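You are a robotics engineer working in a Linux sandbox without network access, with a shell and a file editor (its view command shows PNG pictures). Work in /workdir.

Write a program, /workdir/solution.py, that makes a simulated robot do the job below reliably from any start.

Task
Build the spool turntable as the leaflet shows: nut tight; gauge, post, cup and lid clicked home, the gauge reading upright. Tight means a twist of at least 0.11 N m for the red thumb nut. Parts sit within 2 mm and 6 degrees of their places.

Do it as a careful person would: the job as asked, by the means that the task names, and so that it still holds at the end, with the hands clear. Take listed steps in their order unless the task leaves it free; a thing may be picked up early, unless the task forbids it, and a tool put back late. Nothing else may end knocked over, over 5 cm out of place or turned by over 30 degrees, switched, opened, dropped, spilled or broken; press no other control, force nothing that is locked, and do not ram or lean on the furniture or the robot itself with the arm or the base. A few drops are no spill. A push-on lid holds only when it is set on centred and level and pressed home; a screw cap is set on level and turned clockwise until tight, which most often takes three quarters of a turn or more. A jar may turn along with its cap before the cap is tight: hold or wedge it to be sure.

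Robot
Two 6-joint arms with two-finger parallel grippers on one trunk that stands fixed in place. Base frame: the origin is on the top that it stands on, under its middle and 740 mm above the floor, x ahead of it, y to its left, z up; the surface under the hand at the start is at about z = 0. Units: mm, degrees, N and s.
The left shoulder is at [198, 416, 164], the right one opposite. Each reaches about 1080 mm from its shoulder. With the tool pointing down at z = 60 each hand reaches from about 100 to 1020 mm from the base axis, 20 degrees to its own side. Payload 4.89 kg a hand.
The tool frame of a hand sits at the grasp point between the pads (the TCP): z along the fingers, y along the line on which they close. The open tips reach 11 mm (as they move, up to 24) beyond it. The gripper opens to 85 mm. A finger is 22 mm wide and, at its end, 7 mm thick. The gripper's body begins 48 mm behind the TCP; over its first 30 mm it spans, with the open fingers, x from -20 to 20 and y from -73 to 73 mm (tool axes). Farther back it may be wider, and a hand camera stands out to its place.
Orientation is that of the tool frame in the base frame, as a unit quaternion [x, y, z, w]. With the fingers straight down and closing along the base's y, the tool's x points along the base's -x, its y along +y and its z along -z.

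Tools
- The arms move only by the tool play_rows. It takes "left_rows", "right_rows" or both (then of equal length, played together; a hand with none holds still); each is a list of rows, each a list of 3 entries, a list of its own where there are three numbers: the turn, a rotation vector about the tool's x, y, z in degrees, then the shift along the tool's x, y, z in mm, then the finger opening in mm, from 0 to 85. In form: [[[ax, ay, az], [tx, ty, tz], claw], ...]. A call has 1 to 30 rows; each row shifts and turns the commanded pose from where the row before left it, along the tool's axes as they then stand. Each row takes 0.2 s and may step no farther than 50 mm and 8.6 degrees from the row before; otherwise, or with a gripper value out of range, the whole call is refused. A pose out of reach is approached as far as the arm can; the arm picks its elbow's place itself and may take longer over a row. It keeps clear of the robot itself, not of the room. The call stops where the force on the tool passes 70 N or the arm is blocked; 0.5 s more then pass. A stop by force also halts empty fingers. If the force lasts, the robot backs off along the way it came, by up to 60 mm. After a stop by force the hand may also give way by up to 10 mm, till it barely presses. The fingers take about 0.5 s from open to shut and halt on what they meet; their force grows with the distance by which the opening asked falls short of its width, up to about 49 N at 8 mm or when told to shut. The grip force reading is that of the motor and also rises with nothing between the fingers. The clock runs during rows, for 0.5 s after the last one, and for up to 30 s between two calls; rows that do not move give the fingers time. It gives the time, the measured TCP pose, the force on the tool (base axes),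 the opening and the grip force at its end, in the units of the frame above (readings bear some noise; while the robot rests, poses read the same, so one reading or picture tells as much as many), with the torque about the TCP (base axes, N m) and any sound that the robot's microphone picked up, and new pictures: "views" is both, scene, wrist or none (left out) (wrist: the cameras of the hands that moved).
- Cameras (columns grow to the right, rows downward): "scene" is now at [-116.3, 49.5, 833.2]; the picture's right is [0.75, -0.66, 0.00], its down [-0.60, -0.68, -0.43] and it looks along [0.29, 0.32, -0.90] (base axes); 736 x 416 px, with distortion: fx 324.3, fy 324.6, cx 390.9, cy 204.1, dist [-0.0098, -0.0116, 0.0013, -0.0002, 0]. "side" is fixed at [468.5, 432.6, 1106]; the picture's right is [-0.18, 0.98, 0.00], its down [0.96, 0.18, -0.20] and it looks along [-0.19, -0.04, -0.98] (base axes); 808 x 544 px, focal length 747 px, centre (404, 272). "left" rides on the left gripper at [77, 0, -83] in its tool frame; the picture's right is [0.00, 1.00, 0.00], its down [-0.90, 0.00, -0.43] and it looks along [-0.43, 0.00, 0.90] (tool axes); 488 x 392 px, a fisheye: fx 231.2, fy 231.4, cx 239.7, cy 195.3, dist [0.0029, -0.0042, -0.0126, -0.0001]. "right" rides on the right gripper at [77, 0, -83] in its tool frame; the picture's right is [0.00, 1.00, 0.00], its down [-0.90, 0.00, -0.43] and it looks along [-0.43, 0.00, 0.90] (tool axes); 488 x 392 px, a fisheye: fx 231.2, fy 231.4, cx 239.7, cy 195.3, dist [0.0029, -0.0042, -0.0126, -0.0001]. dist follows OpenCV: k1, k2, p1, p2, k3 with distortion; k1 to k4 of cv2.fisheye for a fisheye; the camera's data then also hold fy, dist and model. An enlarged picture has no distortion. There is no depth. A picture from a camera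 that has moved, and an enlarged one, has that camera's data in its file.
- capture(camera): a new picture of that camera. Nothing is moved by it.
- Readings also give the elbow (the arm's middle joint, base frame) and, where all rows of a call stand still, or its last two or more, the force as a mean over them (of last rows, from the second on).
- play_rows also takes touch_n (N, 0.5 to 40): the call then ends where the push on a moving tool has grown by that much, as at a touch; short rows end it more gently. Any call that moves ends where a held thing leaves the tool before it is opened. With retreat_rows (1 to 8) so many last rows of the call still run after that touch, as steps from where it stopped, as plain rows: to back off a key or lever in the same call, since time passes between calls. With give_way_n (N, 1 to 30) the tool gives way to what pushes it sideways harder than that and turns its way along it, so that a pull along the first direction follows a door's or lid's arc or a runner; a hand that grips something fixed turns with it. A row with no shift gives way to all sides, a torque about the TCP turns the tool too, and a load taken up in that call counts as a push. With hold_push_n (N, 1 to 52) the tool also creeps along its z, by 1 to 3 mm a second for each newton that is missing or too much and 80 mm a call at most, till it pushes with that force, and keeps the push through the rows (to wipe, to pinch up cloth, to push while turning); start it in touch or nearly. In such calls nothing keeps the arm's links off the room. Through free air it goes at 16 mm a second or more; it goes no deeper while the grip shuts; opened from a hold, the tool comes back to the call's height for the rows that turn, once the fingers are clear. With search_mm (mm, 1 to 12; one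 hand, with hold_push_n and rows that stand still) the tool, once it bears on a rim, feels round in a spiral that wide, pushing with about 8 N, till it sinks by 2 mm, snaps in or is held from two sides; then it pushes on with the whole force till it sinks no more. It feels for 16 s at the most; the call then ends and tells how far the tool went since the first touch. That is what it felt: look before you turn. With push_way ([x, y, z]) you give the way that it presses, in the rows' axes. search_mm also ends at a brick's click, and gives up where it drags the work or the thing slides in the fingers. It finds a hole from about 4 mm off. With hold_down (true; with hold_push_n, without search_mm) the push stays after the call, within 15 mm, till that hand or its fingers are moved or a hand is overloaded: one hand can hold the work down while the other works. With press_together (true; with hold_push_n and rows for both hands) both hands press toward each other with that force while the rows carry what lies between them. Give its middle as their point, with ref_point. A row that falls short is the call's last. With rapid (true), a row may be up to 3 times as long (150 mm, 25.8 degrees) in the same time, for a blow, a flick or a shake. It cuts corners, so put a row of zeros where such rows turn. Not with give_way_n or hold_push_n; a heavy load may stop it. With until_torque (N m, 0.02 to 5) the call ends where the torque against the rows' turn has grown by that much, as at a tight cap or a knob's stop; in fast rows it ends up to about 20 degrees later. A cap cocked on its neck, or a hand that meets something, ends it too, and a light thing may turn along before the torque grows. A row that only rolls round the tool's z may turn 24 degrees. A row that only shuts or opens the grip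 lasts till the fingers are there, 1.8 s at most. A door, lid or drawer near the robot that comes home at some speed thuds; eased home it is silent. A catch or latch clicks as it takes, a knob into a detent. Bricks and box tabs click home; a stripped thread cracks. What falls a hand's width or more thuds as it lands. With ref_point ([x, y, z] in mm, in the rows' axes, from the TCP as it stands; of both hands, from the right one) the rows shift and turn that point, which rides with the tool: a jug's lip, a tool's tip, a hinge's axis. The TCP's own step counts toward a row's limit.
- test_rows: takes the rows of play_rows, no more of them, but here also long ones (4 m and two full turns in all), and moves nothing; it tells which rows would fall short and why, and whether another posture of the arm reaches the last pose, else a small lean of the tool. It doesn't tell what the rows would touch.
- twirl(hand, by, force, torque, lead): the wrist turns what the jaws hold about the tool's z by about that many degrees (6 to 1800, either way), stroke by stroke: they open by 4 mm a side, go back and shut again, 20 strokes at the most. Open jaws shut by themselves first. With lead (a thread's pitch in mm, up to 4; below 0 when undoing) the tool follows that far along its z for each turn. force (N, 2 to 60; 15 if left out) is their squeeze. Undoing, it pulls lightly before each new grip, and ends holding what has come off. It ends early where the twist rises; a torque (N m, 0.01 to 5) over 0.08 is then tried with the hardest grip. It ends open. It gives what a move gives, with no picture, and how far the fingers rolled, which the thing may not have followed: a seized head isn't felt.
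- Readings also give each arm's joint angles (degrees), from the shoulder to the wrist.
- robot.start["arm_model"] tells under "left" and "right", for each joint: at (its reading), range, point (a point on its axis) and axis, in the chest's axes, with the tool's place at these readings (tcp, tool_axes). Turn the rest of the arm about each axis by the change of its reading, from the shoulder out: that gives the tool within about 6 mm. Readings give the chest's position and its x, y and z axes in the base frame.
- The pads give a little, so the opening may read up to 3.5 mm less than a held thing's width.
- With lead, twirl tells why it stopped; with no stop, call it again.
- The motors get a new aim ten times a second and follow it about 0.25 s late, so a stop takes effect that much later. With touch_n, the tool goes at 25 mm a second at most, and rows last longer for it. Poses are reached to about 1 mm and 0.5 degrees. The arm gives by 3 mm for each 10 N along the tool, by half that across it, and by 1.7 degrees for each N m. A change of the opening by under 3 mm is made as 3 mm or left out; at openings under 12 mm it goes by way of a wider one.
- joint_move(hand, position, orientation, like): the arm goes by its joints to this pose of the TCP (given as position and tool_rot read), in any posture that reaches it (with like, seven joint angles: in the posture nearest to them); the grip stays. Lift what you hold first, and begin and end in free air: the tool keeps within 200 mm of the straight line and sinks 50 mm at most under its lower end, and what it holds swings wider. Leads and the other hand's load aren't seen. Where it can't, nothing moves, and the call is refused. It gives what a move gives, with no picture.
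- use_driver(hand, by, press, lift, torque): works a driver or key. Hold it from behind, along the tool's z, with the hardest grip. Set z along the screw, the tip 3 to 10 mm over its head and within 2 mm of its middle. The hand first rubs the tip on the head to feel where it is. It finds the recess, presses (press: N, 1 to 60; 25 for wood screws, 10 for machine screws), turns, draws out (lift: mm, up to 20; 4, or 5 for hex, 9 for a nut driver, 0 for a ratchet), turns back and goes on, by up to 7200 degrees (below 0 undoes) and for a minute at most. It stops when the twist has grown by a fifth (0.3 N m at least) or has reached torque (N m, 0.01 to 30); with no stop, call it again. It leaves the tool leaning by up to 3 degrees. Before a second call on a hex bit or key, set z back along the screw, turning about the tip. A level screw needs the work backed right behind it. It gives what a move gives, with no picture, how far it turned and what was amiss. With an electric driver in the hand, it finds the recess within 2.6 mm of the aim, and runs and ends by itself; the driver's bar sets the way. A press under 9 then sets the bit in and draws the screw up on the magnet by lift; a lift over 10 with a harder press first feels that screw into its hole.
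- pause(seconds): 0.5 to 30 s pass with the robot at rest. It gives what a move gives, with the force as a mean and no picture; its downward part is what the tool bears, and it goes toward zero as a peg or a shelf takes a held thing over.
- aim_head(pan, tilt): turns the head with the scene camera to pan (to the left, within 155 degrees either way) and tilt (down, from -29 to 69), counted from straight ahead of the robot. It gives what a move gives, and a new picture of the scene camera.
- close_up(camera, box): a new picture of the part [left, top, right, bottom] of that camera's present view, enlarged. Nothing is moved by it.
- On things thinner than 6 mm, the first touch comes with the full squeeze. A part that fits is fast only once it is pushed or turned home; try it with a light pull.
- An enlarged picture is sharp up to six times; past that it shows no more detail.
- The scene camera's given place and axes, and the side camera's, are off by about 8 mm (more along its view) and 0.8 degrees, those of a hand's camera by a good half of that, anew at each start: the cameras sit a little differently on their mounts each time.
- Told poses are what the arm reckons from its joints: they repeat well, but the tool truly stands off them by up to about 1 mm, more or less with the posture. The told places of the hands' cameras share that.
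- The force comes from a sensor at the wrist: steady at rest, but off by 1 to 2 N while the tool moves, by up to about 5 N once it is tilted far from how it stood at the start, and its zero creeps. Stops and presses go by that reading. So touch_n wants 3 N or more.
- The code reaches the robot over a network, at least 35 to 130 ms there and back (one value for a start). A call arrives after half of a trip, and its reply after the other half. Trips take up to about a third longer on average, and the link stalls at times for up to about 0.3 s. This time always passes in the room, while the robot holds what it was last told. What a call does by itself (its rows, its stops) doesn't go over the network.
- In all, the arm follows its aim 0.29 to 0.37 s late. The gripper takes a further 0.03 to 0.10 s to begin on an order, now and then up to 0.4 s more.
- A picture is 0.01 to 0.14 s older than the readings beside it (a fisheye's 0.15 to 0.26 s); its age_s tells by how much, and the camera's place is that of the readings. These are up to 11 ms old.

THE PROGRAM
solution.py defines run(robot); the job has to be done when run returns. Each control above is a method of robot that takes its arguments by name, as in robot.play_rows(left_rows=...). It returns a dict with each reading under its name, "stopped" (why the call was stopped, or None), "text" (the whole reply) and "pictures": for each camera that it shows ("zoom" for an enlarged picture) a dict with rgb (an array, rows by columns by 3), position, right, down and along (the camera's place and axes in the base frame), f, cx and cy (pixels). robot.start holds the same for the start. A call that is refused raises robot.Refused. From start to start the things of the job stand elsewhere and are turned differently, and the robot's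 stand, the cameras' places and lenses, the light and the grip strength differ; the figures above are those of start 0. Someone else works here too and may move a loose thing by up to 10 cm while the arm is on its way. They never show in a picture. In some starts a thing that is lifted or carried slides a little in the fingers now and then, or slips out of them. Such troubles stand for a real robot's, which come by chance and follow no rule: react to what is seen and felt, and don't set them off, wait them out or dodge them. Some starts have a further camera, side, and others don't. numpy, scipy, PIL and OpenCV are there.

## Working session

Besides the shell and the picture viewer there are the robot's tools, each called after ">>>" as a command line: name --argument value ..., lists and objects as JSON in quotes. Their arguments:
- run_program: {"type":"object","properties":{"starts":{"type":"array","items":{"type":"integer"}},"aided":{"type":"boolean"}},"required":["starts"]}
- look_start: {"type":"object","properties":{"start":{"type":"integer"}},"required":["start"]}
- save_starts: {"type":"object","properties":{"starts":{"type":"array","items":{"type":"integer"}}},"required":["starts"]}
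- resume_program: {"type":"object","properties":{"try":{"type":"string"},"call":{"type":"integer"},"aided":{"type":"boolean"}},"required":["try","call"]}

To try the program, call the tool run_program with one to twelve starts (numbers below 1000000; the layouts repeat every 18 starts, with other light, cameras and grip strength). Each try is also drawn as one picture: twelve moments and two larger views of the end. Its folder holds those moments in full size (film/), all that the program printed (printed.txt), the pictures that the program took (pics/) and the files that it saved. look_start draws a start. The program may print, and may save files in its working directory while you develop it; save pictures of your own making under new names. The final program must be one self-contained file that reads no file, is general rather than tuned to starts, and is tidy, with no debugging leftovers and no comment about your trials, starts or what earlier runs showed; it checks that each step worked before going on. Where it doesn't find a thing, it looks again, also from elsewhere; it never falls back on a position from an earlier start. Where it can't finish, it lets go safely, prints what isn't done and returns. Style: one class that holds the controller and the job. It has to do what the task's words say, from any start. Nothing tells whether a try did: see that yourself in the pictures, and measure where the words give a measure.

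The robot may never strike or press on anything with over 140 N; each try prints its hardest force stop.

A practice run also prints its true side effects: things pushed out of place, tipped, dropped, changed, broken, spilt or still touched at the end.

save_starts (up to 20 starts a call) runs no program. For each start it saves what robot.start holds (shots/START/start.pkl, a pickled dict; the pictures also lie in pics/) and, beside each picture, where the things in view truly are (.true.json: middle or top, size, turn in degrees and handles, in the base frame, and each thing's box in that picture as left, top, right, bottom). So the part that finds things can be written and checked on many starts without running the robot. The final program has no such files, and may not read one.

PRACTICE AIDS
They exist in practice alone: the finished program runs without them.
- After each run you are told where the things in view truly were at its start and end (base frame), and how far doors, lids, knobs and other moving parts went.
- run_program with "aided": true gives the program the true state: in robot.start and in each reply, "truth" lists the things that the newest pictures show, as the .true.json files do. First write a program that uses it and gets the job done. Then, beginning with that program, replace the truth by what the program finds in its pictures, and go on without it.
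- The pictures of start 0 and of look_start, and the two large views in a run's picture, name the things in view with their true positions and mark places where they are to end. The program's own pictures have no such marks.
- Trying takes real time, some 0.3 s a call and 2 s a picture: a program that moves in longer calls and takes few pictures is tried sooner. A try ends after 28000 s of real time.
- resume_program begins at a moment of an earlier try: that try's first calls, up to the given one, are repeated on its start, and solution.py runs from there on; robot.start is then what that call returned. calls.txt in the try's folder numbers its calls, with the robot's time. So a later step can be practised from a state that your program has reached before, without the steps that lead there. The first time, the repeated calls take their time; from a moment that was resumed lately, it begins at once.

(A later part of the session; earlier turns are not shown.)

```bash
cd /workdir/dev && wc -l *.py && cat p1_geometry.py
```

```text
    73 base.py
    32 cal.py
    47 dims.py
     9 ed.py
    29 g.py
    41 geo.py
     8 h.py
    20 lay.py
     8 lf.py
     7 lf2.py
    16 lg.py
    35 meas.py
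    10 mont.py
     9 mv.py
    33 off.py
   611 p1_geometry.py
   306 p2_core.py
   304 p3_find.py
   365 p4_job.py
    16 pl.py
     5 resume.py
  1410 sol.py
     9 sv.py
    32 t_cal.py
    28 t_nut.py
    40 t_rec.py
    33 t_run.py
    12 t_survey.py
     9 vw.py
  3557 total
"""Builds the spool turntable with both arms, guided by the two hand cameras.

Every thing is modelled as a few drums and slabs. The models are matched to the
edges in the pictures to find where things are, and the same models keep the
hands clear of them. Lengths are in mm, angles in degrees, forces in N.
"""

from contextlib import suppress
from itertools import product, takewhile
from math import acos, asin, atan2, cos, degrees, hypot, radians, sin
from types import SimpleNamespace as Record

import cv2
import numpy as np
from scipy.spatial.transform import Rotation

UP = np.array([0.0, 0.0, 1.0])
ON_TABLE = np.eye(6)[[0, 1]]
ON_TABLE_TURNING = np.eye(6)[[0, 1, 5]]
IN_SPACE = np.eye(6)[[0, 1, 2]]
IN_SPACE_TURNING = np.eye(6)[[0, 1, 2, 5]]

# --------------------------------------------------------------------------- the kit


def drum(radius, bottom, top, bevel=0.0, bore=0.0, funnel=0.0, at=(0.0, 0.0)):
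    """An upright cylinder with a bevelled top edge and, maybe, a funnelled bore."""
    return Record(radius=radius, bottom=bottom, top=top, bevel=bevel, bore=bore,
                  funnel=funnel, at=np.array(at, float))


def slab(length, width, bottom, top, corner=0.0):
    """A plate with rounded corners, centred on the thing's origin."""
    return Record(half=np.array([length, width]) / 2, bottom=bottom, top=top, corner=corner)


def shape(colour, drums=(), plate=None, grip=None, repeat=0):
    """grip: width between the fingers, and their lowest height over the thing's foot.
    repeat: the turn after which it looks the same again; 0 for a round thing."""
    reach = np.linalg.norm(plate.half) if plate and not drums else max(
        [np.linalg.norm(d.at) + d.radius for d in drums] + [max(plate.half) if plate else 0])
    top = max([d.top for d in drums] + [plate.top if plate else 0])
    return Record(colour=colour, drums=drums, plate=plate, grip=grip, repeat=repeat,
                  reach=reach, top=top, span=hypot(reach, max(top, 0.7 * reach if plate else 0)))


MIDDLE, STUD, GAUGE_RING, SOCKET = (0.0, 0.0), (-25.0, 0.0), (76.0, -36.0), (80.0, 41.5)
POD_RINGS = [(-91.0, -50.0), (-91.0, 50.0)]
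BASE_CORNERS = [(110, 70), (-110, 70), (-110, -70), (110, -70)]
POCKETS = [(36 * cos(radians(a)), 36 * sin(radians(a))) for a in range(0, 360, 60)]
TRAY_SEATS = list(product((-46.0, 0.0, 46.0), (-23.0, 23.0)))

SHAPES = {
    "leaflet": shape("grey", plate=slab(297, 420, -150, 0), repeat=360),
    "base": shape("grey", [drum(5, 12, 51.2, 1, at=STUD), drum(3, 51.2, 62, 1.2, at=STUD),
                           drum(24.4, 12, 19.2, 0, 21.25, 1.2, GAUGE_RING),
                           drum(12, 12, 30, 0, 8.2, 1.2, SOCKET)]
                  + [drum(16.6, 12, 24, 0, 13.35, 1.2, at) for at in POD_RINGS],
                  slab(220, 140, 0, 12, 10), (10, 36), 360),
    "tray": shape("grey", [drum(10, 5, 9, at=at) for at in TRAY_SEATS],
                  slab(140, 90, 0, 5, 6), repeat=180),
    "spool": shape("grey", [drum(50, 41, 44, 0, 26, 2), drum(46.5, 3, 41), drum(50, 0, 3)],
                   grip=(26, 18)),
    "platter": shape("blue", [drum(54.7, 0, 5), drum(25.4, 5, 19, 2, 5.2)], grip=(50.8, 6.5)),
    "race": shape("grey", [drum(50, 0, 3), drum(15, 3, 14, 0, 5.2)], grip=(30, 4.5)),
    "cage": shape("orange", [drum(50, 0, 6), drum(20, 6, 14.5, 0, 15.4)]
                  + [drum(0, 6, 6, 0, 8.3, at=at) for at in POCKETS], grip=(40, 7.3), repeat=60),
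    "gauge": shape("grey", [drum(21, 0, 17.2, 1)], slab(30, 20, 17.2, 17.2), (42, 8.7), 360),
    "pod": shape("grey", [drum(13, 35, 40, 1.2), drum(12.95, 5, 35), drum(13, 1.2, 5), drum(11.8, 0, 1.2)],
                 grip=(26, 19)),
    "cup": shape("yellow", [drum(15, 0, 21.3, 0, 11.3, 1.1)], grip=(30, 4)),
    "lid": shape("teal", [drum(15, 0, 14, 1)], grip=(30, 3)),
    "felt": shape("pink", [drum(11, 0, 18, 1)], grip=(22, 9.7)),
    "nut": shape("red", [drum(10.9, 0, 13, 0, 3), drum(0, 13, 13, 0, 4)], grip=(22, 2.5)),
    "post": shape("grey", [drum(8, 0, 38), drum(5, 38, 47, 1.2)], grip=(16, 21)),
    "stud": shape("grey", [drum(5, 12, 62)], grip=(10, 36)),
    "column": shape("grey", [drum(75, 0, 30), drum(66, 30, 220)]),
    "mast": shape("grey", [drum(46, 0, 115), drum(36, 90, 115, at=(42, 0)),
                           drum(30, 115, 300, at=(-10, 0))]),
    "ball": shape("grey", [drum(7, 2, 16, 3)], grip=(16, 5)),
}
DISCS = ("race", "cage", "platter", "spool")
REVERSIBLE = ("pod", "felt", "spool")
BALL_RADIUS = 8.0
SPOOL_WALL = 36.8
FELT_PINCH = 19.5
LEAFLET_SLOPE = 62.0
NUT_HOME, NUT_TORQUE, THREAD_PITCH = 51.2, 0.18, 1.0


def fitting(kind, hand, support, site, entry, seat, clicks=False):
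    """A step of the leaflet: a part goes to a site on its support. Its foot begins to
    engage at the height `entry` over the table and comes to rest at `seat`."""
    where = np.add(SUPPORTS[support], site)
    hover = max(entry, 63 if tuple(where) == STUD else 0) + 9
    return Record(kind=kind, hand=hand, support=support, site=site, where=where, hover=hover,
                  entry=entry, seat=seat, clicks=clicks)


SUPPORTS = {"base": MIDDLE, "race": STUD, "cage": STUD, "platter": STUD, "post": SOCKET, "cup": SOCKET}
STEPS = [
    *(fitting("pod", "left", "base", site, 24, 12) for site in POD_RINGS),
    fitting("gauge", "right", "base", GAUGE_RING, 19.2, 12, clicks=True),
    fitting("race", "left", "base", STUD, 51.2, 12),
    fitting("cage", "left", "race", MIDDLE, 26, 15),
    *(fitting("ball", "left", "cage", site, 21, 15) for site in POCKETS),
    fitting("platter", "right", "base", STUD, 51.2, 31),
    fitting("nut", "right", "base", STUD, 62, 57),
    fitting("post", "right", "base", SOCKET, 30, 12, clicks=True),
    fitting("cup", "right", "post", MIDDLE, 59, 50, clicks=True),
    fitting("felt", "right", "cup", MIDDLE, 71.3, 63.3),
    fitting("lid", "right", "cup", MIDDLE, 81.3, 71.3, clicks=True),
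    fitting("spool", "right", "platter", MIDDLE, 50, 36),
]

# Colours as log(red / green), log(blue / green) and log(green), less those of the mat.
COLOURS = [
    ("mat", (0, 0, -0.1)), ("grey", (0.24, 0.11, 0.42)), ("grey", (0.23, 0.16, -0.7)),
    ("orange", (0.82, -0.45, -0.26)), ("blue", (-0.22, 0.65, -0.26)),
    ("pink", (0.62, 0.25, -0.04)), ("red", (1.05, 0.05, -0.5)), ("yellow", (0.42, -0.9, 0.15)),
    ("teal", (-0.55, 0.12, 0.1)), ("green", (-0.6, -0.6, -0.5)),
]

# --------------------------------------------------------------------------- the robot

SIDES = {"left": 1.0, "right": -1.0}
CAMERA_AT = np.array([77.0, 0.0, -83.0])
CAMERA_AXES = Rotation.from_euler("xyz", [-25.52, 0, 90], degrees=True).as_matrix()
MAST = np.array([-160.0, 0.0, 250.0])
PITCHES = (0, -10, -20, 10, -30, -40)
STEEP_PITCHES = range(-60, 31, 5)
FIXTURES = [("column", (60, 420, 0)), ("column", (60, -420, 0)), ("mast", (0, 0, 0))]


def turn(vector):
    """The rotation matrix of a rotation vector in degrees."""
    return cv2.Rodrigues(np.radians(np.asarray(vector, float)))[0]


def turn_between(first, second):
    """The rotation vector from one orientation to another, in the axes of the first."""
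    return Rotation.from_matrix(first.T @ second).as_rotvec(degrees=True)


def wrap(angle, period=360):
    return (angle + period / 2) % period - period / 2


def heading(rot):
    """The turn of a thing about the vertical."""
    return degrees(atan2(-rot[0, 1], rot[1, 1]))


def tilt_of(rot):
    """How far a thing is from upright."""
    return degrees(acos(np.clip(rot[2, 2], -1, 1)))


def stance(yaw, pitch=0.0):
    """The tool pointing down with its camera on the -x side, tipped by pitch (below 0:
    toward the camera's side) and then turned by yaw."""
    return turn([0, 0, yaw]) @ turn([0, 180 - pitch, 0])


def pitch_of(rot):
    return degrees(asin(np.clip(-rot[2, 0], -1, 1)))


def tip_length(opening):
    """How far the fingertips reach beyond the TCP."""
    return float(np.interp(opening, [0, 16, 30, 42, 50, 70, 85],
                           [24.3, 24.4, 23.7, 22.4, 21.0, 16.4, 11.2]))


def hand_points(opening):
    """Points on the outside of the fingers, the gripper and its camera, in tool axes."""
    inner, tip = opening / 2, tip_length(opening)
    points = []
    for back, thick in ((0, 7.3), (8, 7.3), (17, 8), (27, 15), (37, 24), (50, 34)):
        points += [(x, side * y, tip - back) for x in (-11, -5.5, 0, 5.5, 11)
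                   for y in (inner, inner + thick) for side in (-1, 1)]
    points += [(x, y, z) for x in (-22, 22) for y in (-74, -37, 0, 37, 74) for z in (-48, -80)]
    points += [(radius * cos(a), radius * sin(a), z) for a in np.arange(8) * np.pi / 4
               for radius, z in ((46, -90), (46, -150), (65, -210), (65, -300))]
    points += [CAMERA_AT + corner for corner in product((-22, 22), repeat=3)]
    return np.array(points, float)


def grip_pose(part, yaw, pitch):
    """The tool's pose when it grips a standing part at this yaw and pitch."""
    width, low = part.shape.grip
    rot, side = stance(yaw, pitch), 1 if pitch > 0 else -1
    inset = 6.0 if part.kind == "ball" else 11 * cos(radians(pitch)) * (1 - abs(pitch) / 55)
    corner = part.pos + low * UP + turn([0, 0, yaw]) @ (-side * inset, 0, 0)
    aside = SPOOL_WALL if part.kind == "spool" else 0.0
    return corner - rot @ (11 * side, aside, tip_length(width)), rot


def rescue_grips(part):
    """The tool poses that grip a part however it lies, with the fingers closing level."""
    axis, tilt = part.rot[:, 2], tilt_of(part.rot)
    toward = degrees(atan2(axis[1], axis[0]))
    yaws = (toward, toward + 180) if 6 < tilt < 170 else range(0, 360, 30)
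    if tilt < 40:
        lean = Rotation.align_vectors([axis], [UP])[0].as_matrix()
        for yaw, pitch, higher in product(yaws, (20, *PITCHES), (0, 2)):
            pos, rot = grip_pose(thing(part.kind, higher * UP), yaw, pitch)
            yield part.pos + lean @ pos, lean @ rot
    elif part.kind not in DISCS:
        for yaw, pitch, depth in product(yaws, STEEP_PITCHES, (10, 7, 5.5, 4.5)):
            inside = depth / (cos(radians(pitch)) + abs(sin(radians(pitch))))
            rot = stance(yaw, pitch)
            point = np.sign(pitch) * (11 - inside), 0, tip_length(part.shape.grip[0]) - inside
            yield middle_of(part) - rot @ point, rot


def grip_on(hand, part, pos, rot):
    """How a part lies in a hand that is at this pose."""
    return Record(hand=hand, part=part, pos=(part.pos - pos) @ rot, rot=rot.T @ part.rot, score=None)


def off_line(point, first, second):
    """The distance of a point from the line between two others."""
    way = second - first
    along = min(1.0, max(0.0, (point - first) @ way / (way @ way)))
    return float(np.linalg.norm(point - first - along * way))


def wrist_roll(hand, pos, rot):
    """The last joint's angle at this tool pose; None if the arm can't take the pose
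    with its elbow up and clear of the robot."""
    side, along = SIDES[hand], rot[:, 2]
    foot = np.array([60.0, 420.0 * side, 0.0])
    hub = foot + 164 * UP
    wrist = pos - 242 * along - hub
    out = hypot(wrist[0], wrist[1])
    if out < 150:
        return None
    swing = atan2(wrist[1], wrist[0]) + side * asin(134 / out)
    ahead = np.array([cos(swing), sin(swing), 0])
    aside = side * np.array([sin(swing), -cos(swing), 0])
    if abs(swing) > radians(167) or abs(along @ aside) > 0.82:
        return None
    link = ahead * -(along @ UP) + UP * (along @ ahead)
    link /= np.linalg.norm(link)
    span = wrist - 100 * link - 134 * aside
    bend = (span @ span - 425 ** 2 - 392 ** 2) / (2 * 425 * 392)
    if not cos(radians(157.5)) < bend < cos(radians(10)):
        return None
    lean = atan2(span @ ahead, span[2]) - atan2(392 * sin(acos(bend)), 425 + 392 * bend)
    elbow = hub + 425 * (sin(lean) * ahead + cos(lean) * UP)
    shoulder, upper_end = hub + 138 * aside, elbow + 138 * aside
    camera, body = pos + rot @ CAMERA_AT, pos - 90 * along
    other = foot * [1, -1, 1]
    roll = degrees(atan2(np.cross(link, rot[:, 0]) @ along, -link @ rot[:, 0]))
    margins = [
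        168 - abs(roll),
        off_line(camera, foot, hub) - 105,
        min(off_line(camera, hub, shoulder), off_line(camera, shoulder, upper_end)) - 114,
        off_line(camera, elbow, hub + span) - 112,
        min(off_line(body, hub, shoulder), off_line(body, shoulder, upper_end)) - 146,
        off_line(MAST, shoulder, upper_end) - 228,
        hypot(*(upper_end - MAST)[:2]) - 185,
        off_line(camera, other, other + 200 * UP) - 108,
        min(off_line(body + k * rot[:, 1], other, other + 200 * UP) - least
            for k, least in ((-50, 128), (0, 133), (50, 128))),
    ]
    return roll if min(margins) > 0 else None


def well_in_reach(hand, pos, rot, spare=8.0):
    """Whether the arm can take this pose and those a little to each side of it."""
    return all(wrist_roll(hand, pos + spare * np.array(way), rot) is not None
               for way in ((1, 0, 0), (-1, 0, 0), (0, 1, 0), (0, -1, 0)))


def in_reach(step, pos, rot, spare=8.0):
    """Whether a step's hand gets to its site while the base stands at this pose."""
    part = thing(step.kind, pos + rot @ (*step.where, step.seat))
    yaws = range(0, 360, 30)
    if step.kind == "nut":
        return sum(well_in_reach(step.hand, *grip_pose(part, yaw, 0), spare) for yaw in yaws) > 10
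    return any(well_in_reach(step.hand, *grip_pose(part, yaw, pitch), spare)
               for pitch in PITCHES for yaw in yaws)


# --------------------------------------------------------------------------- solids


def thing(kind, pos, rot=None):
    """A thing of the kit at a place; `on` is the thing that carries it, if any."""
    return Record(kind=kind, shape=SHAPES[kind], pos=np.array(pos, float),
                  rot=np.eye(3) if rot is None else rot, on=None, marks=None)


def middle_of(item):
    return item.pos + item.shape.top / 2 * item.rot[:, 2]


def tipping(item):
    """The ways in which a round thing can move: three shifts, and two tips about its middle."""
    tips = [np.r_[np.cross(np.radians(axis), item.pos - middle_of(item)), axis] for axis in item.rot.T[:2]]
    return np.vstack([IN_SPACE, tips])


def ways_to_fall(kind):
    """The turns from upright, as rotation vectors, from which a dropped part is matched."""
    tilts = [15, 30] if kind in DISCS else [25, 60, 90] if kind in REVERSIBLE else [25, 60, 90, 120, 155]
    spins = [tilt * np.array([cos(radians(a)), sin(radians(a)), 0])
             for tilt in tilts for a in range(0, 360, 30 if tilt == 90 else 60)]
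    return [(0, 0, 0)] + spins + [(180, 0, 0)] * (kind not in REVERSIBLE)
< truncated lines 343-350 >
...part.shape.top / 2))
    return min(tilt / (0.75 * steady), 1.5 + abs(tilt - 90) / (90 - steady))


def move_together(things, shift, spin):
    """Turns the things about the first one's origin, then shifts them."""
    pivot = things[0].pos.copy()
    for each in things:
        each.pos = pivot + spin @ (each.pos - pivot) + shift
        each.rot = spin @ each.rot


def gaps(item, points):
    """The distances of points from a thing; below 0 inside it."""
    local = (points - item.pos) @ item.rot
    solids = [(np.linalg.norm(local[..., :2] - d.at, axis=-1) - d.radius, d)
              for d in item.shape.drums if d.radius]
    plate = item.shape.plate
    if plate:
        edge = np.abs(local[..., :2]) - plate.half + plate.corner
        solids.append((np.linalg.norm(np.maximum(edge, 0), axis=-1)
                       + np.minimum(edge.max(-1), 0) - plate.corner, plate))
    nearest = np.inf
    for beside, solid in solids:
        over = np.maximum(local[..., 2] - solid.top, solid.bottom - local[..., 2])
        outside = np.hypot(np.maximum(beside, 0), np.maximum(over, 0))
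        nearest = np.minimum(nearest, outside + np.minimum(np.maximum(beside, over), 0))
    return nearest


def ring(at, radius, height, step):
    """Points round a level circle, with their tangents."""
    angle = np.linspace(0, 2 * np.pi, max(12, int(2 * np.pi * radius / step)), endpoint=False)
    c, s = np.cos(angle), np.sin(angle)
    return np.c_[at[0] + radius * c, at[1] + radius * s, 0 * c + height], np.c_[-s, c, 0 * c]


def skin(form):
    """Points on the underside and round the rims of a round part, in its own axes."""
    widest = max(form.drums, key=lambda d: d.radius)
    rims = [(radius, 0) for radius in np.arange(widest.radius, 0, -9)]
    rims += [(d.radius, d.top) for d in form.drums if d.radius]
    return np.vstack([ring(MIDDLE, radius, height, 8)[0] for radius, height in rims])


def line(first, second, step):
    """Points along a straight edge, short of its ends, with their tangents."""
    first, second = np.array(first, float), np.array(second, float)
    length = np.linalg.norm(second - first)
    count = max(1, int(length / step))
    points = first + (np.arange(count)[:, None] + 0.5) / count * (second - first)
    return points, np.tile((second - first) / length, (count, 1))


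def edges(item, eye, step):
    """Points and tangents of the rims and outlines that a thing may show to an eye."""
    if item.marks is not None:
        return item.marks[0] @ item.rot.T + item.pos, item.marks[1] @ item.rot.T
    eye = (eye - item.pos) @ item.rot
    found = []
    if item.kind == "ball":
        points, tangents = ring((0, 0), BALL_RADIUS, 0, step / 2)
        facing = Rotation.align_vectors([eye - BALL_RADIUS * UP], [UP])[0]
        found.append((facing.apply(points) + BALL_RADIUS * UP, facing.apply(tangents)))
    for d in item.shape.drums if item.kind != "ball" else ():
        rims = {(d.radius - d.bevel, d.top), (d.radius, d.top - d.bevel), (d.radius, d.bottom),
                (d.bore + d.funnel, d.top), (d.bore, d.top - d.funnel)}
        found += [ring(d.at, radius, height, step) for radius, height in sorted(rims) if radius]
        way = eye[:2] - d.at
        if d.top - d.bottom > 4 and np.linalg.norm(way) > d.radius + 1:
            for sign in (-1, 1):
                angle = atan2(way[1], way[0]) + sign * acos(d.radius / np.linalg.norm(way))
                x, y = d.at + d.radius * np.array([cos(angle), sin(angle)])
                found.append(line((x, y, d.bottom), (x, y, d.top - d.bevel), step / 2))
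    plate = item.shape.plate
    if plate:
        for axis, sign in product((0, 1), (-1, 1)):
            ends = np.zeros((2, 3))
            ends[:, axis] = sign * plate.half[axis]
            ends[:, 1 - axis] = np.array([-1, 1]) * (plate.half[1 - axis] - plate.corner)
            side_seen = plate.bottom == 0 and sign * eye[axis] > plate.half[axis]
            found.append(line(*(ends + (0 if side_seen else plate.top) * UP), step))
    points, tangents = (np.vstack(each) for each in zip(*found))
    return points @ item.rot.T + item.pos, tangents @ item.rot.T


def behind_box(points, eye, low, high):
    """Which points an upright box hides from an eye."""
    way = eye - points + 1e-9
    first, second = (np.array(low) - points) / way, (np.array(high) - points) / way
    enter, leave = np.minimum(first, second).max(1), np.maximum(first, second).min(1)
    return np.maximum(enter, 0) < np.minimum(leave, 1)


def behind(item, points, eye):
    """Which points a thing hides from an eye."""
    points, eye = (points - item.pos) @ item.rot, (eye - item.pos) @ item.rot
    way = eye - points + 1e-9
    hidden = np.zeros(len(points), bool)
    for d in item.shape.drums:
        if d.radius and item.kind != "ball":
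            ends = (np.array([[d.bottom + 0.1], [d.top - d.bevel - 0.1]]) - points[:, 2]) / way[:, 2]
            enter, leave = np.maximum(ends.min(0), 0), np.minimum(ends.max(0), 1)
            start, run = points[:, :2] - d.at, way[:, :2]
            closest = np.clip(-(start * run).sum(1) / (run * run).sum(1), enter, leave)
            near, far = (np.linalg.norm(start + t[:, None] * run, axis=1) for t in (closest, leave))
            hidden |= (enter < leave) & (near < d.radius - 0.1) & (far > d.bore + d.funnel)
    plate = item.shape.plate
    if plate and plate.top > plate.bottom:
        hidden |= behind_box(points, eye, (*(1 - plate.half), plate.bottom),
                             (*(plate.half - 1), plate.top - 0.5))
    return hidden


def behind_hand(view, points):
    """Which points the hand hides from its own camera."""
    points, eye = (points - view.pos) @ view.rot, (view.eye - view.pos) @ view.rot
    inner, tip = view.opening / 2, tip_length(view.opening)
    hidden = behind_box(points, eye, (-40, -75, -200), (28, 75, -42))
    for flip in ([1, 1, 1], [1, -1, 1]):
        for low, high in (((-12, inner - 1, -48), (12, inner + 9, tip + 1)),
                          ((-15, inner - 1, -48), (15, inner + 26, tip - 22)),
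                          ((-20, 3, -60), (20, inner + 45, tip - 40))):
            hidden |= behind_box(points * flip, eye * flip, low, high)
    return hidden


# --------------------------------------------------------------------------- pictures


def mount_view(view, mount):
    """Places a view's camera, given its mount's offset (shift, then turn) on the hand."""
    view.eye = view.pos + view.rot @ (CAMERA_AT + mount[:3])
    view.axes = view.rot @ CAMERA_AXES @ turn(mount[3:])


def project(view, points):
    """The pixels of points in a view."""
    local = (points - view.eye) @ view.axes
    if view.dist is None:
        return local[..., :2] / np.maximum(local[..., 2:], 1) * view.focal + view.centre
    aside = np.maximum(np.linalg.norm(local[..., :2], axis=-1, keepdims=True), 1e-9)
    angle = np.minimum(np.arctan2(aside, local[..., 2:]), 1.5)
    bent = angle * np.polyval([*view.dist[::-1], 1], angle ** 2)
    return local[..., :2] / aside * bent * view.focal + view.centre


def in_picture(view, pixels, border=3):
    height, width = view.rgb.shape[:2]
    return ((pixels > border) & (pixels < [width - 1 - border, height - 1 - border])).all(-1)


def sample(image, pixels, interpolation=cv2.INTER_LINEAR):
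    """An image's values at a grid of pixels; 0 outside."""
    return cv2.remap(image, pixels.astype(np.float32), None, interpolation)


def edge_field(view):
    """For each pixel: how clearly an edge runs there, and its doubled direction."""
    if view.field is None:
        dx, dy = (cv2.Sobel(view.soft, -1, *order) / 8 for order in ((1, 0), (0, 1)))
        xx, yy, xy = (dx * dx).sum(2), (dy * dy).sum(2), (dx * dy).sum(2)
        view.noise = float(np.sqrt(np.percentile(xx + yy, 30))) + 0.003
        view.field = np.dstack([xx - yy, 2 * xy]) / (xx + yy + (5 * view.noise) ** 2)[..., None]
    return view.field


def sharpness(view, item):
    """To how many pixels the edges of a thing can be matched."""
    return max(0.8, 0.2 * view.focal[0] / np.linalg.norm(item.pos - view.eye))


def edge_agreement(view, pixels, normals, blur):
    """How well each row of pixels lies on edges with these normals: 0 by chance, 1 at best."""
    field = sample(cv2.GaussianBlur(edge_field(view), (0, 0), blur), pixels)
    doubled = np.c_[normals[:, 0] ** 2 - normals[:, 1] ** 2, 2 * normals.prod(1)]
    return field.reshape(len(pixels), -1) @ doubled.astype(np.float32).ravel() / len(normals)


def nearest_edges(view, pixels, normals, span):
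    """The offsets along the normals to the strongest edges nearby, and which were found."""
    edge_field(view)
    offsets = np.arange(-span - 1, span + 1.01, 0.5)
    across = pixels[:, None] + normals[:, None] * offsets[:, None]
    along = normals[:, None, ::-1] * [-1, 1]
    profile = sum(sample(view.soft, across + k * along, cv2.INTER_CUBIC) for k in (-1.2, 0, 1.2)) / 3
    slope = np.linalg.norm(profile[:, 2:] - profile[:, :-2], axis=2)
    peak = np.clip(slope.argmax(1), 1, slope.shape[1] - 2)
    before, at, after = (slope[np.arange(len(peak)), peak + k] for k in (-1, 0, 1))
    exact = offsets[peak + 1] + 0.25 * (before - after) / np.minimum(before - 2 * at + after, -1e-6)
    return exact, (at >= before) & (at >= after) & (at > 3 * view.noise)


def robust_step(slopes, misses, scale, stiffness):
    """The change of the unknowns that best removes the misses, with outliers played down."""
    step = np.zeros(slopes.shape[1])
    for _ in range(6):
        weighted = slopes.T / (1 + ((misses - slopes @ step) / scale) ** 2)
        step = np.linalg.solve(weighted @ slopes + np.diag(stiffness), weighted @ misses)
    return step


def figures_on_top(view, gauge):
    """How far the ink on the gauge's display lies toward its upper edge, where the bold
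    figures are: below 0 if the gauge is in truth turned by half a turn."""
    x, y = np.meshgrid(np.arange(-14, 14.1, 0.25), np.arange(-9, 9.1, 0.25))
    face = np.dstack([x, y, 0 * x + gauge.shape.top]) @ gauge.rot.T + gauge.pos
    shade = np.log(sample(view.soft[..., 1], project(view, face)) + 1)
    ink = cv2.morphologyEx(shade, cv2.MORPH_BLACKHAT, np.ones((13, 13)))
    return float((ink * y).sum() / (ink.sum() + 1e-9))


def marks_on(view, part):
    """Points and tangents, in a part's axes, of the sharp edges that an enlarged picture
    shows on it. They tell a slide in the fingers better than the model's edges do."""
    field = edge_field(view)
    dx, dy = (np.int16(cv2.Sobel(view.soft, -1, *order) * 8 / view.noise) for order in ((1, 0), (0, 1)))
    pixels = np.argwhere(cv2.Canny(dx, dy, 500, 900, L2gradient=True))[:, ::-1]
    pixels = pixels[::len(pixels) // 2500 + 1]
    rays = np.c_[(pixels - view.centre) / view.focal, np.ones(len(pixels))] @ view.axes.T
    depths = (middle_of(part) - view.eye) @ view.axes[:, 2] + np.linspace(-1, 1, 160) * part.shape.span
    spots = view.eye + rays[:, None] * depths[:, None]
    if part.kind == "ball":
        hits = np.linalg.norm(spots - part.pos - BALL_RADIUS * part.rot[:, 2], axis=2) < BALL_RADIUS + 0.3
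    else:
        hits = gaps(part, spots) < 0.5
    points = spots[np.arange(len(spots)), hits.argmax(1)]
    doubled = field[pixels[:, 1], pixels[:, 0]]
    angles = np.arctan2(doubled[:, 1], doubled[:, 0]) / 2
    tangents = np.c_[-np.sin(angles), np.cos(angles)] @ view.axes[:, :2].T
    kept = hits.any(1) & ~behind_hand(view, points)
    return (points[kept] - part.pos) @ part.rot, tangents[kept] @ part.rot


def gleams(view, ball):
    """Whether a mirror ball is there: it shows the bright room beside the dark hand."""
    middle = ball.pos + BALL_RADIUS * UP
    spread = np.array(list(product(np.linspace(-3.2, 3.2, 25), repeat=2))) @ view.axes[:, :2].T
    light = sample(view.soft, project(view, middle + spread)[None]).max(2) ** 2
    return np.percentile(light, 99) > 2.6 * np.percentile(light, 1)


def colour_mask(view, colour):
    """1 at the pixels that are nearer to this colour than to any other known one."""
    if view.colours is None:
        red, green, blue = cv2.split(np.log(view.soft ** 2 + 4))
        tint = np.dstack([red - green, blue - green, green])
        mat = (tint[..., 0] < -0.08) & (tint[..., 1] < 0.02) & (tint[..., :2].sum(2) < -0.2)
        tint -= np.median(tint[mat], axis=0) if mat.mean() > 0.02 else (-0.23, -0.14, 4.9)
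        view.colours = np.argmin([(((tint - known) * (1, 1, 0.25)) ** 2).sum(2)
                                  for _, known in COLOURS], axis=0)
    return np.array([name == colour for name, _ in COLOURS], np.float32)[view.colours]


def likely_places(view, kind, around, reach):
    """Things of a kind wherever the mat round a point shows a patch of their colour and
    size, each with how well the patch suits."""
    form = SHAPES[kind]
    cell, border = (4.0, 12.0) if form.reach > 30 else (1.5, 6.0)
    face = form.plate if form.reach > 60 else max(form.drums, key=lambda d: d.radius)
    steps = np.arange(-reach - form.reach, reach + form.reach, cell)
    ground = np.dstack([*np.meshgrid(around[0] + steps, around[1] + steps),
                        np.full((len(steps),) * 2, face.top)])
    pixels = project(view, ground)
    coloured, mat = (sample(colour_mask(view, name), pixels) for name in (form.colour, "mat"))
    size = int((1.3 * form.reach + border) / cell)
    offsets = np.dstack(np.meshgrid(*[np.arange(-size, size + 1) * cell] * 2))
    yaws = range(-40, 41, 5) if kind == "leaflet" else range(-180, 0, 9) if form.reach > 60 else [0]
    scores = []
    for yaw in yaws:
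        local = offsets @ turn([0, 0, yaw])[:2, :2]
        if kind == "leaflet":
            outside = np.maximum(-local[..., 0], np.abs(local[..., 1]) - face.half[1])
            outside[local[..., 0] > 20] = np.inf
        elif face is form.plate:
            outside = (np.abs(local) - face.half).max(2)
        else:
            outside = np.linalg.norm(local, axis=2) - face.radius
            outside[outside < face.bore - face.radius] = np.inf
        inside, rim = outside < 0, (outside > 1) & (outside < 1 + border)
        scores.append(np.prod([cv2.filter2D(image, -1, mask / mask.sum(), borderType=cv2.BORDER_CONSTANT)
                               for image, mask in ((coloured, inside), (mat, rim))], axis=0))
    best, found = np.max(scores, axis=0), []
    while len(found) < 8 and best.max() > 0.25:
        row, column = np.unravel_index(best.argmax(), best.shape)
        item = thing(kind, [*ground[row, column, :2], 0],
                     turn([0, 0, yaws[np.argmax([score[row, column] for score in scores])]]))
        if kind == "leaflet":
            item.rot = item.rot @ turn([0, -LEAFLET_SLOPE, 0])
            item.pos += face.half[0] * item.rot[:, 0]
        found.append((float(best[row, column]), item))
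        cv2.circle(best, (int(column), int(row)), int(max(form.reach, 20) / cell), 0, -1)
    return found
```

```bash
cd /workdir/dev && cat p2_core.py
```

```text
# --------------------------------------------------------------------------- the job

TALLEST = 70.0
CLEARANCE = 7.0
APPROACH, RELEASE = 12.0, 7.0
PARKING = {"left": ((-333.0, 695.0, 330.0), 145.0), "right": ((360.0, -230.0, 330.0), 20.0)}

LOOKOUTS = {
    "left": [(130, 760, 30), (390, 720, 0), (380, 450, 0), (480, 820, 20), (250, 850, 90)],
    "right": [(380, 130, 0), (130, 130, 0), (320, 290, 50), (480, 60, 30), (250, 60, 90)],
}
CALIBRATION_VIEWS = [(0, 0, 150), (0, -30, 80), (75, 0, 70), (40, 22, 90), (-40, 22, 90), (-75, 0, 70)]
KIT = ("leaflet base tray spool platter race cage gauge pod pod cup lid felt nut post").split()


class TurntableBuilder:
    """Looks, moves and builds. A move that goes wrong raises RuntimeError; a thing, a view
    or a way that can't be found raises LookupError."""

    def __init__(self, robot):
        self.robot = robot
        self.state = robot.start
        self.lens = {hand: robot.start["pictures"][hand] for hand in SIDES}
        self.mount = {hand: np.zeros(6) for hand in SIDES}
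        self.table = {hand: 0.0 for hand in SIDES}
        self.opening = {hand: 85.0 for hand in SIDES}
        self.aim = {hand: self.pose(hand) for hand in SIDES}
        self.things = [thing(*each) for each in FIXTURES]
        self.walls = np.array([610.0, 1020.0])
        self.held = None
        self.clicked = False

    # ----------------------------------------------------------------------- moving

    def call(self, name, **arguments):
        self.state = getattr(self.robot, name)(**arguments)
        sounds = self.state["text"].partition("heard:")[2]
        self.clicked |= "snap" in sounds or "click" in sounds
        return self.state

    def pose(self, hand):
        """The tool's measured place, with heights counted from the table, and its axes."""
        return (np.array(self.state[hand + "_position"]) - self.table[hand] * UP,
                Rotation.from_quat(self.state[hand + "_tool_rot"]).as_matrix())

    def rows(self, hand, path):
        """The rows that lead from the commanded pose through a list of poses."""
        poses = [self.aim[hand]] + path
        return [[turn_between(rot, next_rot).tolist(), ((next_pos - pos) @ rot).tolist(),
                 float(self.opening[hand])]
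                for (pos, rot), (next_pos, next_rot) in zip(poses, poses[1:])]

    def play(self, hand, path, pace=40.0, rest=0, **options):
        """Moves through the poses at up to `pace` a row, then stands for `rest` rows.
        Returns why the robot stopped early, if it did."""
        poses, steps = [self.aim[hand]] + list(path), []
        for (pos, rot), (next_pos, next_rot) in zip(poses, poses[1:]):
            spin = turn_between(rot, next_rot)
            count = int(max(np.linalg.norm(next_pos - pos) / pace, np.linalg.norm(spin) / 8)) + 1
            steps += [(pos + (next_pos - pos) * k / count, rot @ turn(spin * k / count))
                      for k in range(1, count + 1)]
        steps += [poses[-1]] * rest
        for first in range(0, len(steps), 30):
            part = steps[first:first + 30]
            reply = self.call("play_rows", **{hand + "_rows": self.rows(hand, part)}, **options)
            self.aim[hand] = self.pose(hand) if reply["stopped"] else part[-1]
            if self.held and "left the tool" in (reply["stopped"] or ""):
                raise RuntimeError(f"the {self.let_go().kind} slipped out of the fingers")
            if reply["stopped"]:
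                return reply["stopped"]
        return None

    def glide(self, hand, path, pace=40.0):
        """Moves through free air and makes sure that the hand arrives."""
        goal_pos, goal_rot = path[-1]
        for _ in range(3):
            stopped = self.play(hand, path, pace, rest=3)
            if stopped and "left the tool" not in stopped:
                raise RuntimeError(f"the {hand} hand was stopped: {stopped}")
            pos, rot = self.pose(hand)
            if (np.linalg.norm(pos - goal_pos) < 1.5
                    and np.linalg.norm(turn_between(rot, goal_rot)) < 0.9):
                return
            self.aim[hand] = pos, rot
            if len(path) > 1 and np.linalg.norm(pos - goal_pos) > 25:
                break
            path = path[-1:]
        raise RuntimeError(f"the {hand} hand fell short")

    def set_fingers(self, hand, opening):
        self.opening[hand] = float(np.clip(opening, 0, 85))
        self.play(hand, [], rest=3)
        return self.state[hand + "_width"]

    def follow_hand(self):
        """Puts the held part where the hand has it now, and returns it."""
        pos, rot = self.pose(self.held.hand)
        part = self.held.part
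        part.pos, part.rot = pos + rot @ self.held.pos, rot @ self.held.rot
        return part

    def let_go(self):
        """Counts the part as no longer held, and returns it."""
        part = self.follow_hand()
        part.marks = self.held = None
        return part

    def room(self, points, ignore=()):
        """The distances of points from the table, the walls and all things, up to 40."""
        nearest = np.minimum(points[..., 2], 40)
        nearest = np.minimum(nearest, (self.walls - points[..., :2]).min(-1))
        for item in self.things:
            near = np.linalg.norm(points[..., :2] - item.pos[:2], axis=-1) < item.shape.span + 40
            if near.any() and not any(item is other for other in ignore):
                nearest[near] = np.minimum(nearest[near], gaps(item, points[near]))
        return nearest

    def carried_points(self, hand):
        """Points on the hand and on what it holds, in tool axes."""
        points = [hand_points(self.opening[hand])] if not self.held else []
        points.append(hand_points(self.state[hand + "_width"]))
        if self.held and self.held.hand == hand:
            points.append(skin(self.held.part.shape) @ self.held.rot.T + self.held.pos)
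        return np.vstack(points)

    def routes(self, hand, pos, rot, lowest):
        """Ways to a pose that keep low but clear of all things, the best ones first."""
        start, start_rot = self.aim[hand]
        way = pos - start
        aside = np.cross(UP, way) / max(hypot(way[0], way[1]), 60)
        yaw, swing = heading(start_rot), wrap(heading(rot) - heading(start_rot))
        pitch, tipping = pitch_of(start_rot), pitch_of(rot) - pitch_of(start_rot)
        points, ignore = self.carried_points(hand), [self.held.part] if self.held else []
        ends = [self.room(points @ axes.T + place + CLEARANCE * UP, ignore).min() - 0.5
                for place, axes in (self.aim[hand], (pos, rot))]
        found = []
        for detour, swing in ((0, swing), (300, swing - np.copysign(360, swing))):
            for bow in (0, 20, -20, 45, -45, 80, -80, 130, -130, 220, -220):
                found.sort(key=lambda each: each[0])
                while found and found[0][0] <= detour + abs(bow):
                    yield found.pop(0)[1]
                count = min(26, 2 + int(np.linalg.norm(way) / 12 + abs(bow) / 8 + abs(swing) / 12))
                shares = np.linspace(0, 1, count + 1)[:, None]
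                places = start + way * shares + aside * bow * 4 * shares * (1 - shares)
                places[:, 2] = floor = max(lowest, min(start[2], pos[2]))
                axes = [stance(yaw + swing * t, pitch + tipping * t) for t in shares[:, 0]]
                swept = np.array([points @ each.T for each in axes])
                needs = np.min([np.minimum(CLEARANCE, least + np.linalg.norm((places - end)[:, :2], axis=1) / 5)
                                for least, end in zip(ends, (start, pos))], axis=0)
                low = np.ones(count + 1, bool)
                while low.any() and places[:, 2].max() < floor + 150:
                    low[low] = self.room(swept[low] + places[low, None], ignore).min(1) < needs[low]
                    places[low, 2] += 4
                heights = np.r_[start[2], places[:, 2], pos[2]]
                places[:, 2] = np.max([heights[:-2], heights[1:-1], heights[2:]], axis=0)
                path = list(zip(places, axes))
                rolls = [wrist_roll(hand, *pose) for pose in path[1:]]
                if not low.any() and None not in rolls and np.abs(np.diff(rolls)).max() < 90:
                    found.append((detour + abs(bow) + 5 * (places[:, 2].mean() - floor), path))
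        yield from (path for _, path in sorted(found, key=lambda each: each[0]))

    def travel(self, hand, pos, rot, opening=None, lowest=0.0):
        """Takes the hand to a pose by a way that is in reach and clear of all things."""
        if opening is not None:
            self.opening[hand] = float(opening)
        for path in self.routes(hand, pos, rot, lowest):
            path.append((pos, rot))
            verdict = self.robot.test_rows(**{hand + "_rows": self.rows(hand, path)})["text"]
            if "fall short" not in verdict:
                return self.glide(hand, path, 16.0 if self.held else 45.0)
        raise LookupError(f"no clear way for the {hand} hand")

    def park(self, hand):
        place, yaw = PARKING[hand]
        if np.linalg.norm(self.aim[hand][0] - place) > 5:
            if hand == "left" and self.aim[hand][0][1] < 700:
                self.travel(hand, np.array([250.0, 820.0, 300.0]), stance(65), lowest=200)
            self.travel(hand, np.array(place), stance(yaw), lowest=200)

    def bring_in(self, hand):
        """Gets the other arm out of the way and this one over the work."""
        self.park("right" if hand == "left" else "left")
        if np.linalg.norm(self.aim[hand][0] - PARKING[hand][0]) < 5:
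            place, yaw = ((250, 820, 280), 65) if hand == "left" else ((330, 60, 280), 45)
            self.travel(hand, np.array(place, float), stance(yaw))

    # ----------------------------------------------------------------------- seeing

    def look(self, hand, at=None, radius=0.0):
        """A picture of the hand's camera; enlarged round a point if one is given."""
        pos, rot = self.pose(hand)
        lens = self.lens[hand]
        view = Record(hand=hand, pos=pos, rot=rot, opening=self.state[hand + "_width"],
                      focal=np.array([lens["f"], lens["fy"]]), dist=lens["dist"],
                      centre=np.array([lens["cx"], lens["cy"]]), field=None, colours=None)
        mount_view(view, self.mount[hand])
        if at is None:
            picture = self.robot.capture(camera=hand)["pictures"][hand]
        else:
            size = np.array(lens["rgb"].shape[1::-1])
            half = int(np.clip(1.1 * lens["f"] * radius / np.linalg.norm(at - view.eye), 44, 150))
            middle = np.clip(project(view, at), half, size - half).astype(int)
            box = [*(middle - half).tolist(), *(middle + half).tolist()]
            picture = self.robot.close_up(camera=hand, box=box)["pictures"]["zoom"]
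            view.focal, view.dist = np.array([picture["f"]] * 2), None
            view.centre = np.array([picture["cx"], picture["cy"]])
        axes = np.array([picture[name] for name in ("right", "down", "along")]).T
        view.rot = Rotation.from_matrix(axes @ CAMERA_AXES.T).as_matrix()
        view.rgb = np.asarray(picture["rgb"])
        view.soft = np.sqrt(cv2.GaussianBlur(view.rgb.astype(np.float32), (0, 0), 0.8) + 4)
        mount_view(view, self.mount[hand])
        if self.held and self.held.hand == hand:
            self.held.part.pos = pos + view.rot @ self.held.pos
            self.held.part.rot = view.rot @ self.held.rot
        return view

    def in_sight(self, view, points, subjects):
        """Which points are in the picture and hidden by nothing that is known."""
        seen = in_picture(view, project(view, points)) & ~behind_hand(view, points)
        others = [item for item in self.things if not any(item is each for each in subjects)]
        for item in subjects + others:
            if item.marks is None:
                seen &= ~behind(item, points, view.eye)
        return seen

    def outline(self, view, subjects, ways):
        """The subjects' visible edge points, their pixels and normals, and how the pixels
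        move as the subjects move in each of the ways (a shift and a turn each)."""
        step = (12 if view.dist is None else 4) * np.linalg.norm(subjects[0].pos - view.eye) / view.focal[0]
        points, tangents = (np.vstack(each) for each in
                            zip(*(edges(item, view.eye, step) for item in subjects)))
        seen = self.in_sight(view, points, subjects)
        points, tangents = points[seen], tangents[seen]
        pixels = project(view, points)
        along = project(view, points + 0.1 * tangents) - pixels
        normals = along[:, ::-1] * [-1, 1] / (np.linalg.norm(along, axis=1, keepdims=True) + 1e-9)
        moves = [way[:3] + np.cross(np.radians(way[3:]), points - subjects[0].pos) for way in ways]
        slopes = np.dstack([10 * (project(view, points + 0.1 * move) - pixels) for move in moves])
        return points, pixels, normals, slopes

    def agreement(self, view, subjects):
        """How well the subjects' edges lie on the picture's: 0 by chance, 1 at best."""
        points, pixels, normals, _ = self.outline(view, subjects, ON_TABLE)
        if len(points) < 12:
            return 0.0
        return float(edge_agreement(view, pixels[None], normals, sharpness(view, subjects[0]))[0])

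    def match(self, views, subjects, ways, spans):
        """Moves the subjects together, in the given ways and by up to their spans, to
        where their edges lie on the pictures'. Returns how well they then agree."""
        spans = np.array(spans, float)

        def outlines():
            found = [(view, *self.outline(view, subjects, ways)) for view in views]
            return [each for each in found if len(each[1]) >= 12]

        def apply(amounts):
            change = amounts @ ways
            move_together(subjects, change[:3], turn(change[3:]))

        fine, blur = max(sharpness(view, subjects[0]) for view in views), np.inf
        while blur > fine and (shown := outlines()):
            rates = np.sqrt((np.vstack([each[4] for each in shown]) ** 2).sum(1).mean(0))
            blur = max(fine, min(0.6 * blur, (np.prod(2 * spans * rates) / 6000) ** (1 / len(ways))))
            counts = np.minimum(np.ceil(spans * rates / blur), 60).astype(int)
            grid = np.stack(np.meshgrid(*(np.arange(-n, n + 1) * span / n for n, span
                                          in zip(counts, spans))), -1).reshape(-1, len(ways))
            scores = 0
            for view, points, pixels, normals, slopes in shown:
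                few = slice(None, None, len(points) * len(shown) // 160 + 1)
                shifted = pixels[few] + (slopes[few] @ grid.T.astype(np.float32)).transpose(2, 0, 1)
                scores = scores + edge_agreement(view, shifted, normals[few], blur)
            apply(grid[scores.argmax()])
            spans = np.minimum(spans, 2.5 * blur / rates)
        for span in (2.5 * fine, 2 * fine, 1.6 * fine):
            equations = []
            for view, points, pixels, normals, slopes in outlines():
                misses, found = nearest_edges(view, pixels, normals, span)
                equations.append(np.c_[np.einsum("ni,nik->nk", normals, slopes), misses][found])
                view.seen = (points[found], (pixels + normals * misses[:, None])[found], normals[found])
            if equations:
                equations = np.vstack(equations)
                apply(robust_step(equations[:, :-1], equations[:, -1], 0.6 * fine, 0.2 * rates ** 2))
        return float(np.mean([self.agreement(view, subjects) for view in views]))

    def colour_share(self, view, subjects):
        """The share of the first subject's upper faces that shows its own colour."""
        item = subjects[0]
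        if item.shape.drums and item.kind not in ("base", "tray"):
            points = np.vstack([ring(d.at, radius, d.top + 0.2, 3)[0] for d in item.shape.drums
                                for radius in np.arange(d.radius - 2, d.bore + 1, -2.5)])
        else:
            plate = item.shape.plate
            spread = np.array(list(product(np.linspace(-0.9, 0.9, 12), repeat=2)))
            points = np.c_[spread * plate.half, np.full(len(spread), plate.top + 0.2)]
        points = points @ item.rot.T + item.pos
        points = points[self.in_sight(view, points, subjects)]
        if len(points) < 5:
            return 0.0
        return float(sample(colour_mask(view, item.shape.colour), project(view, points)[None]).mean())

    def group(self, carrier):
        """A thing and all that it carries."""
        return [carrier] + [item for item in self.things if item.on is carrier]
```

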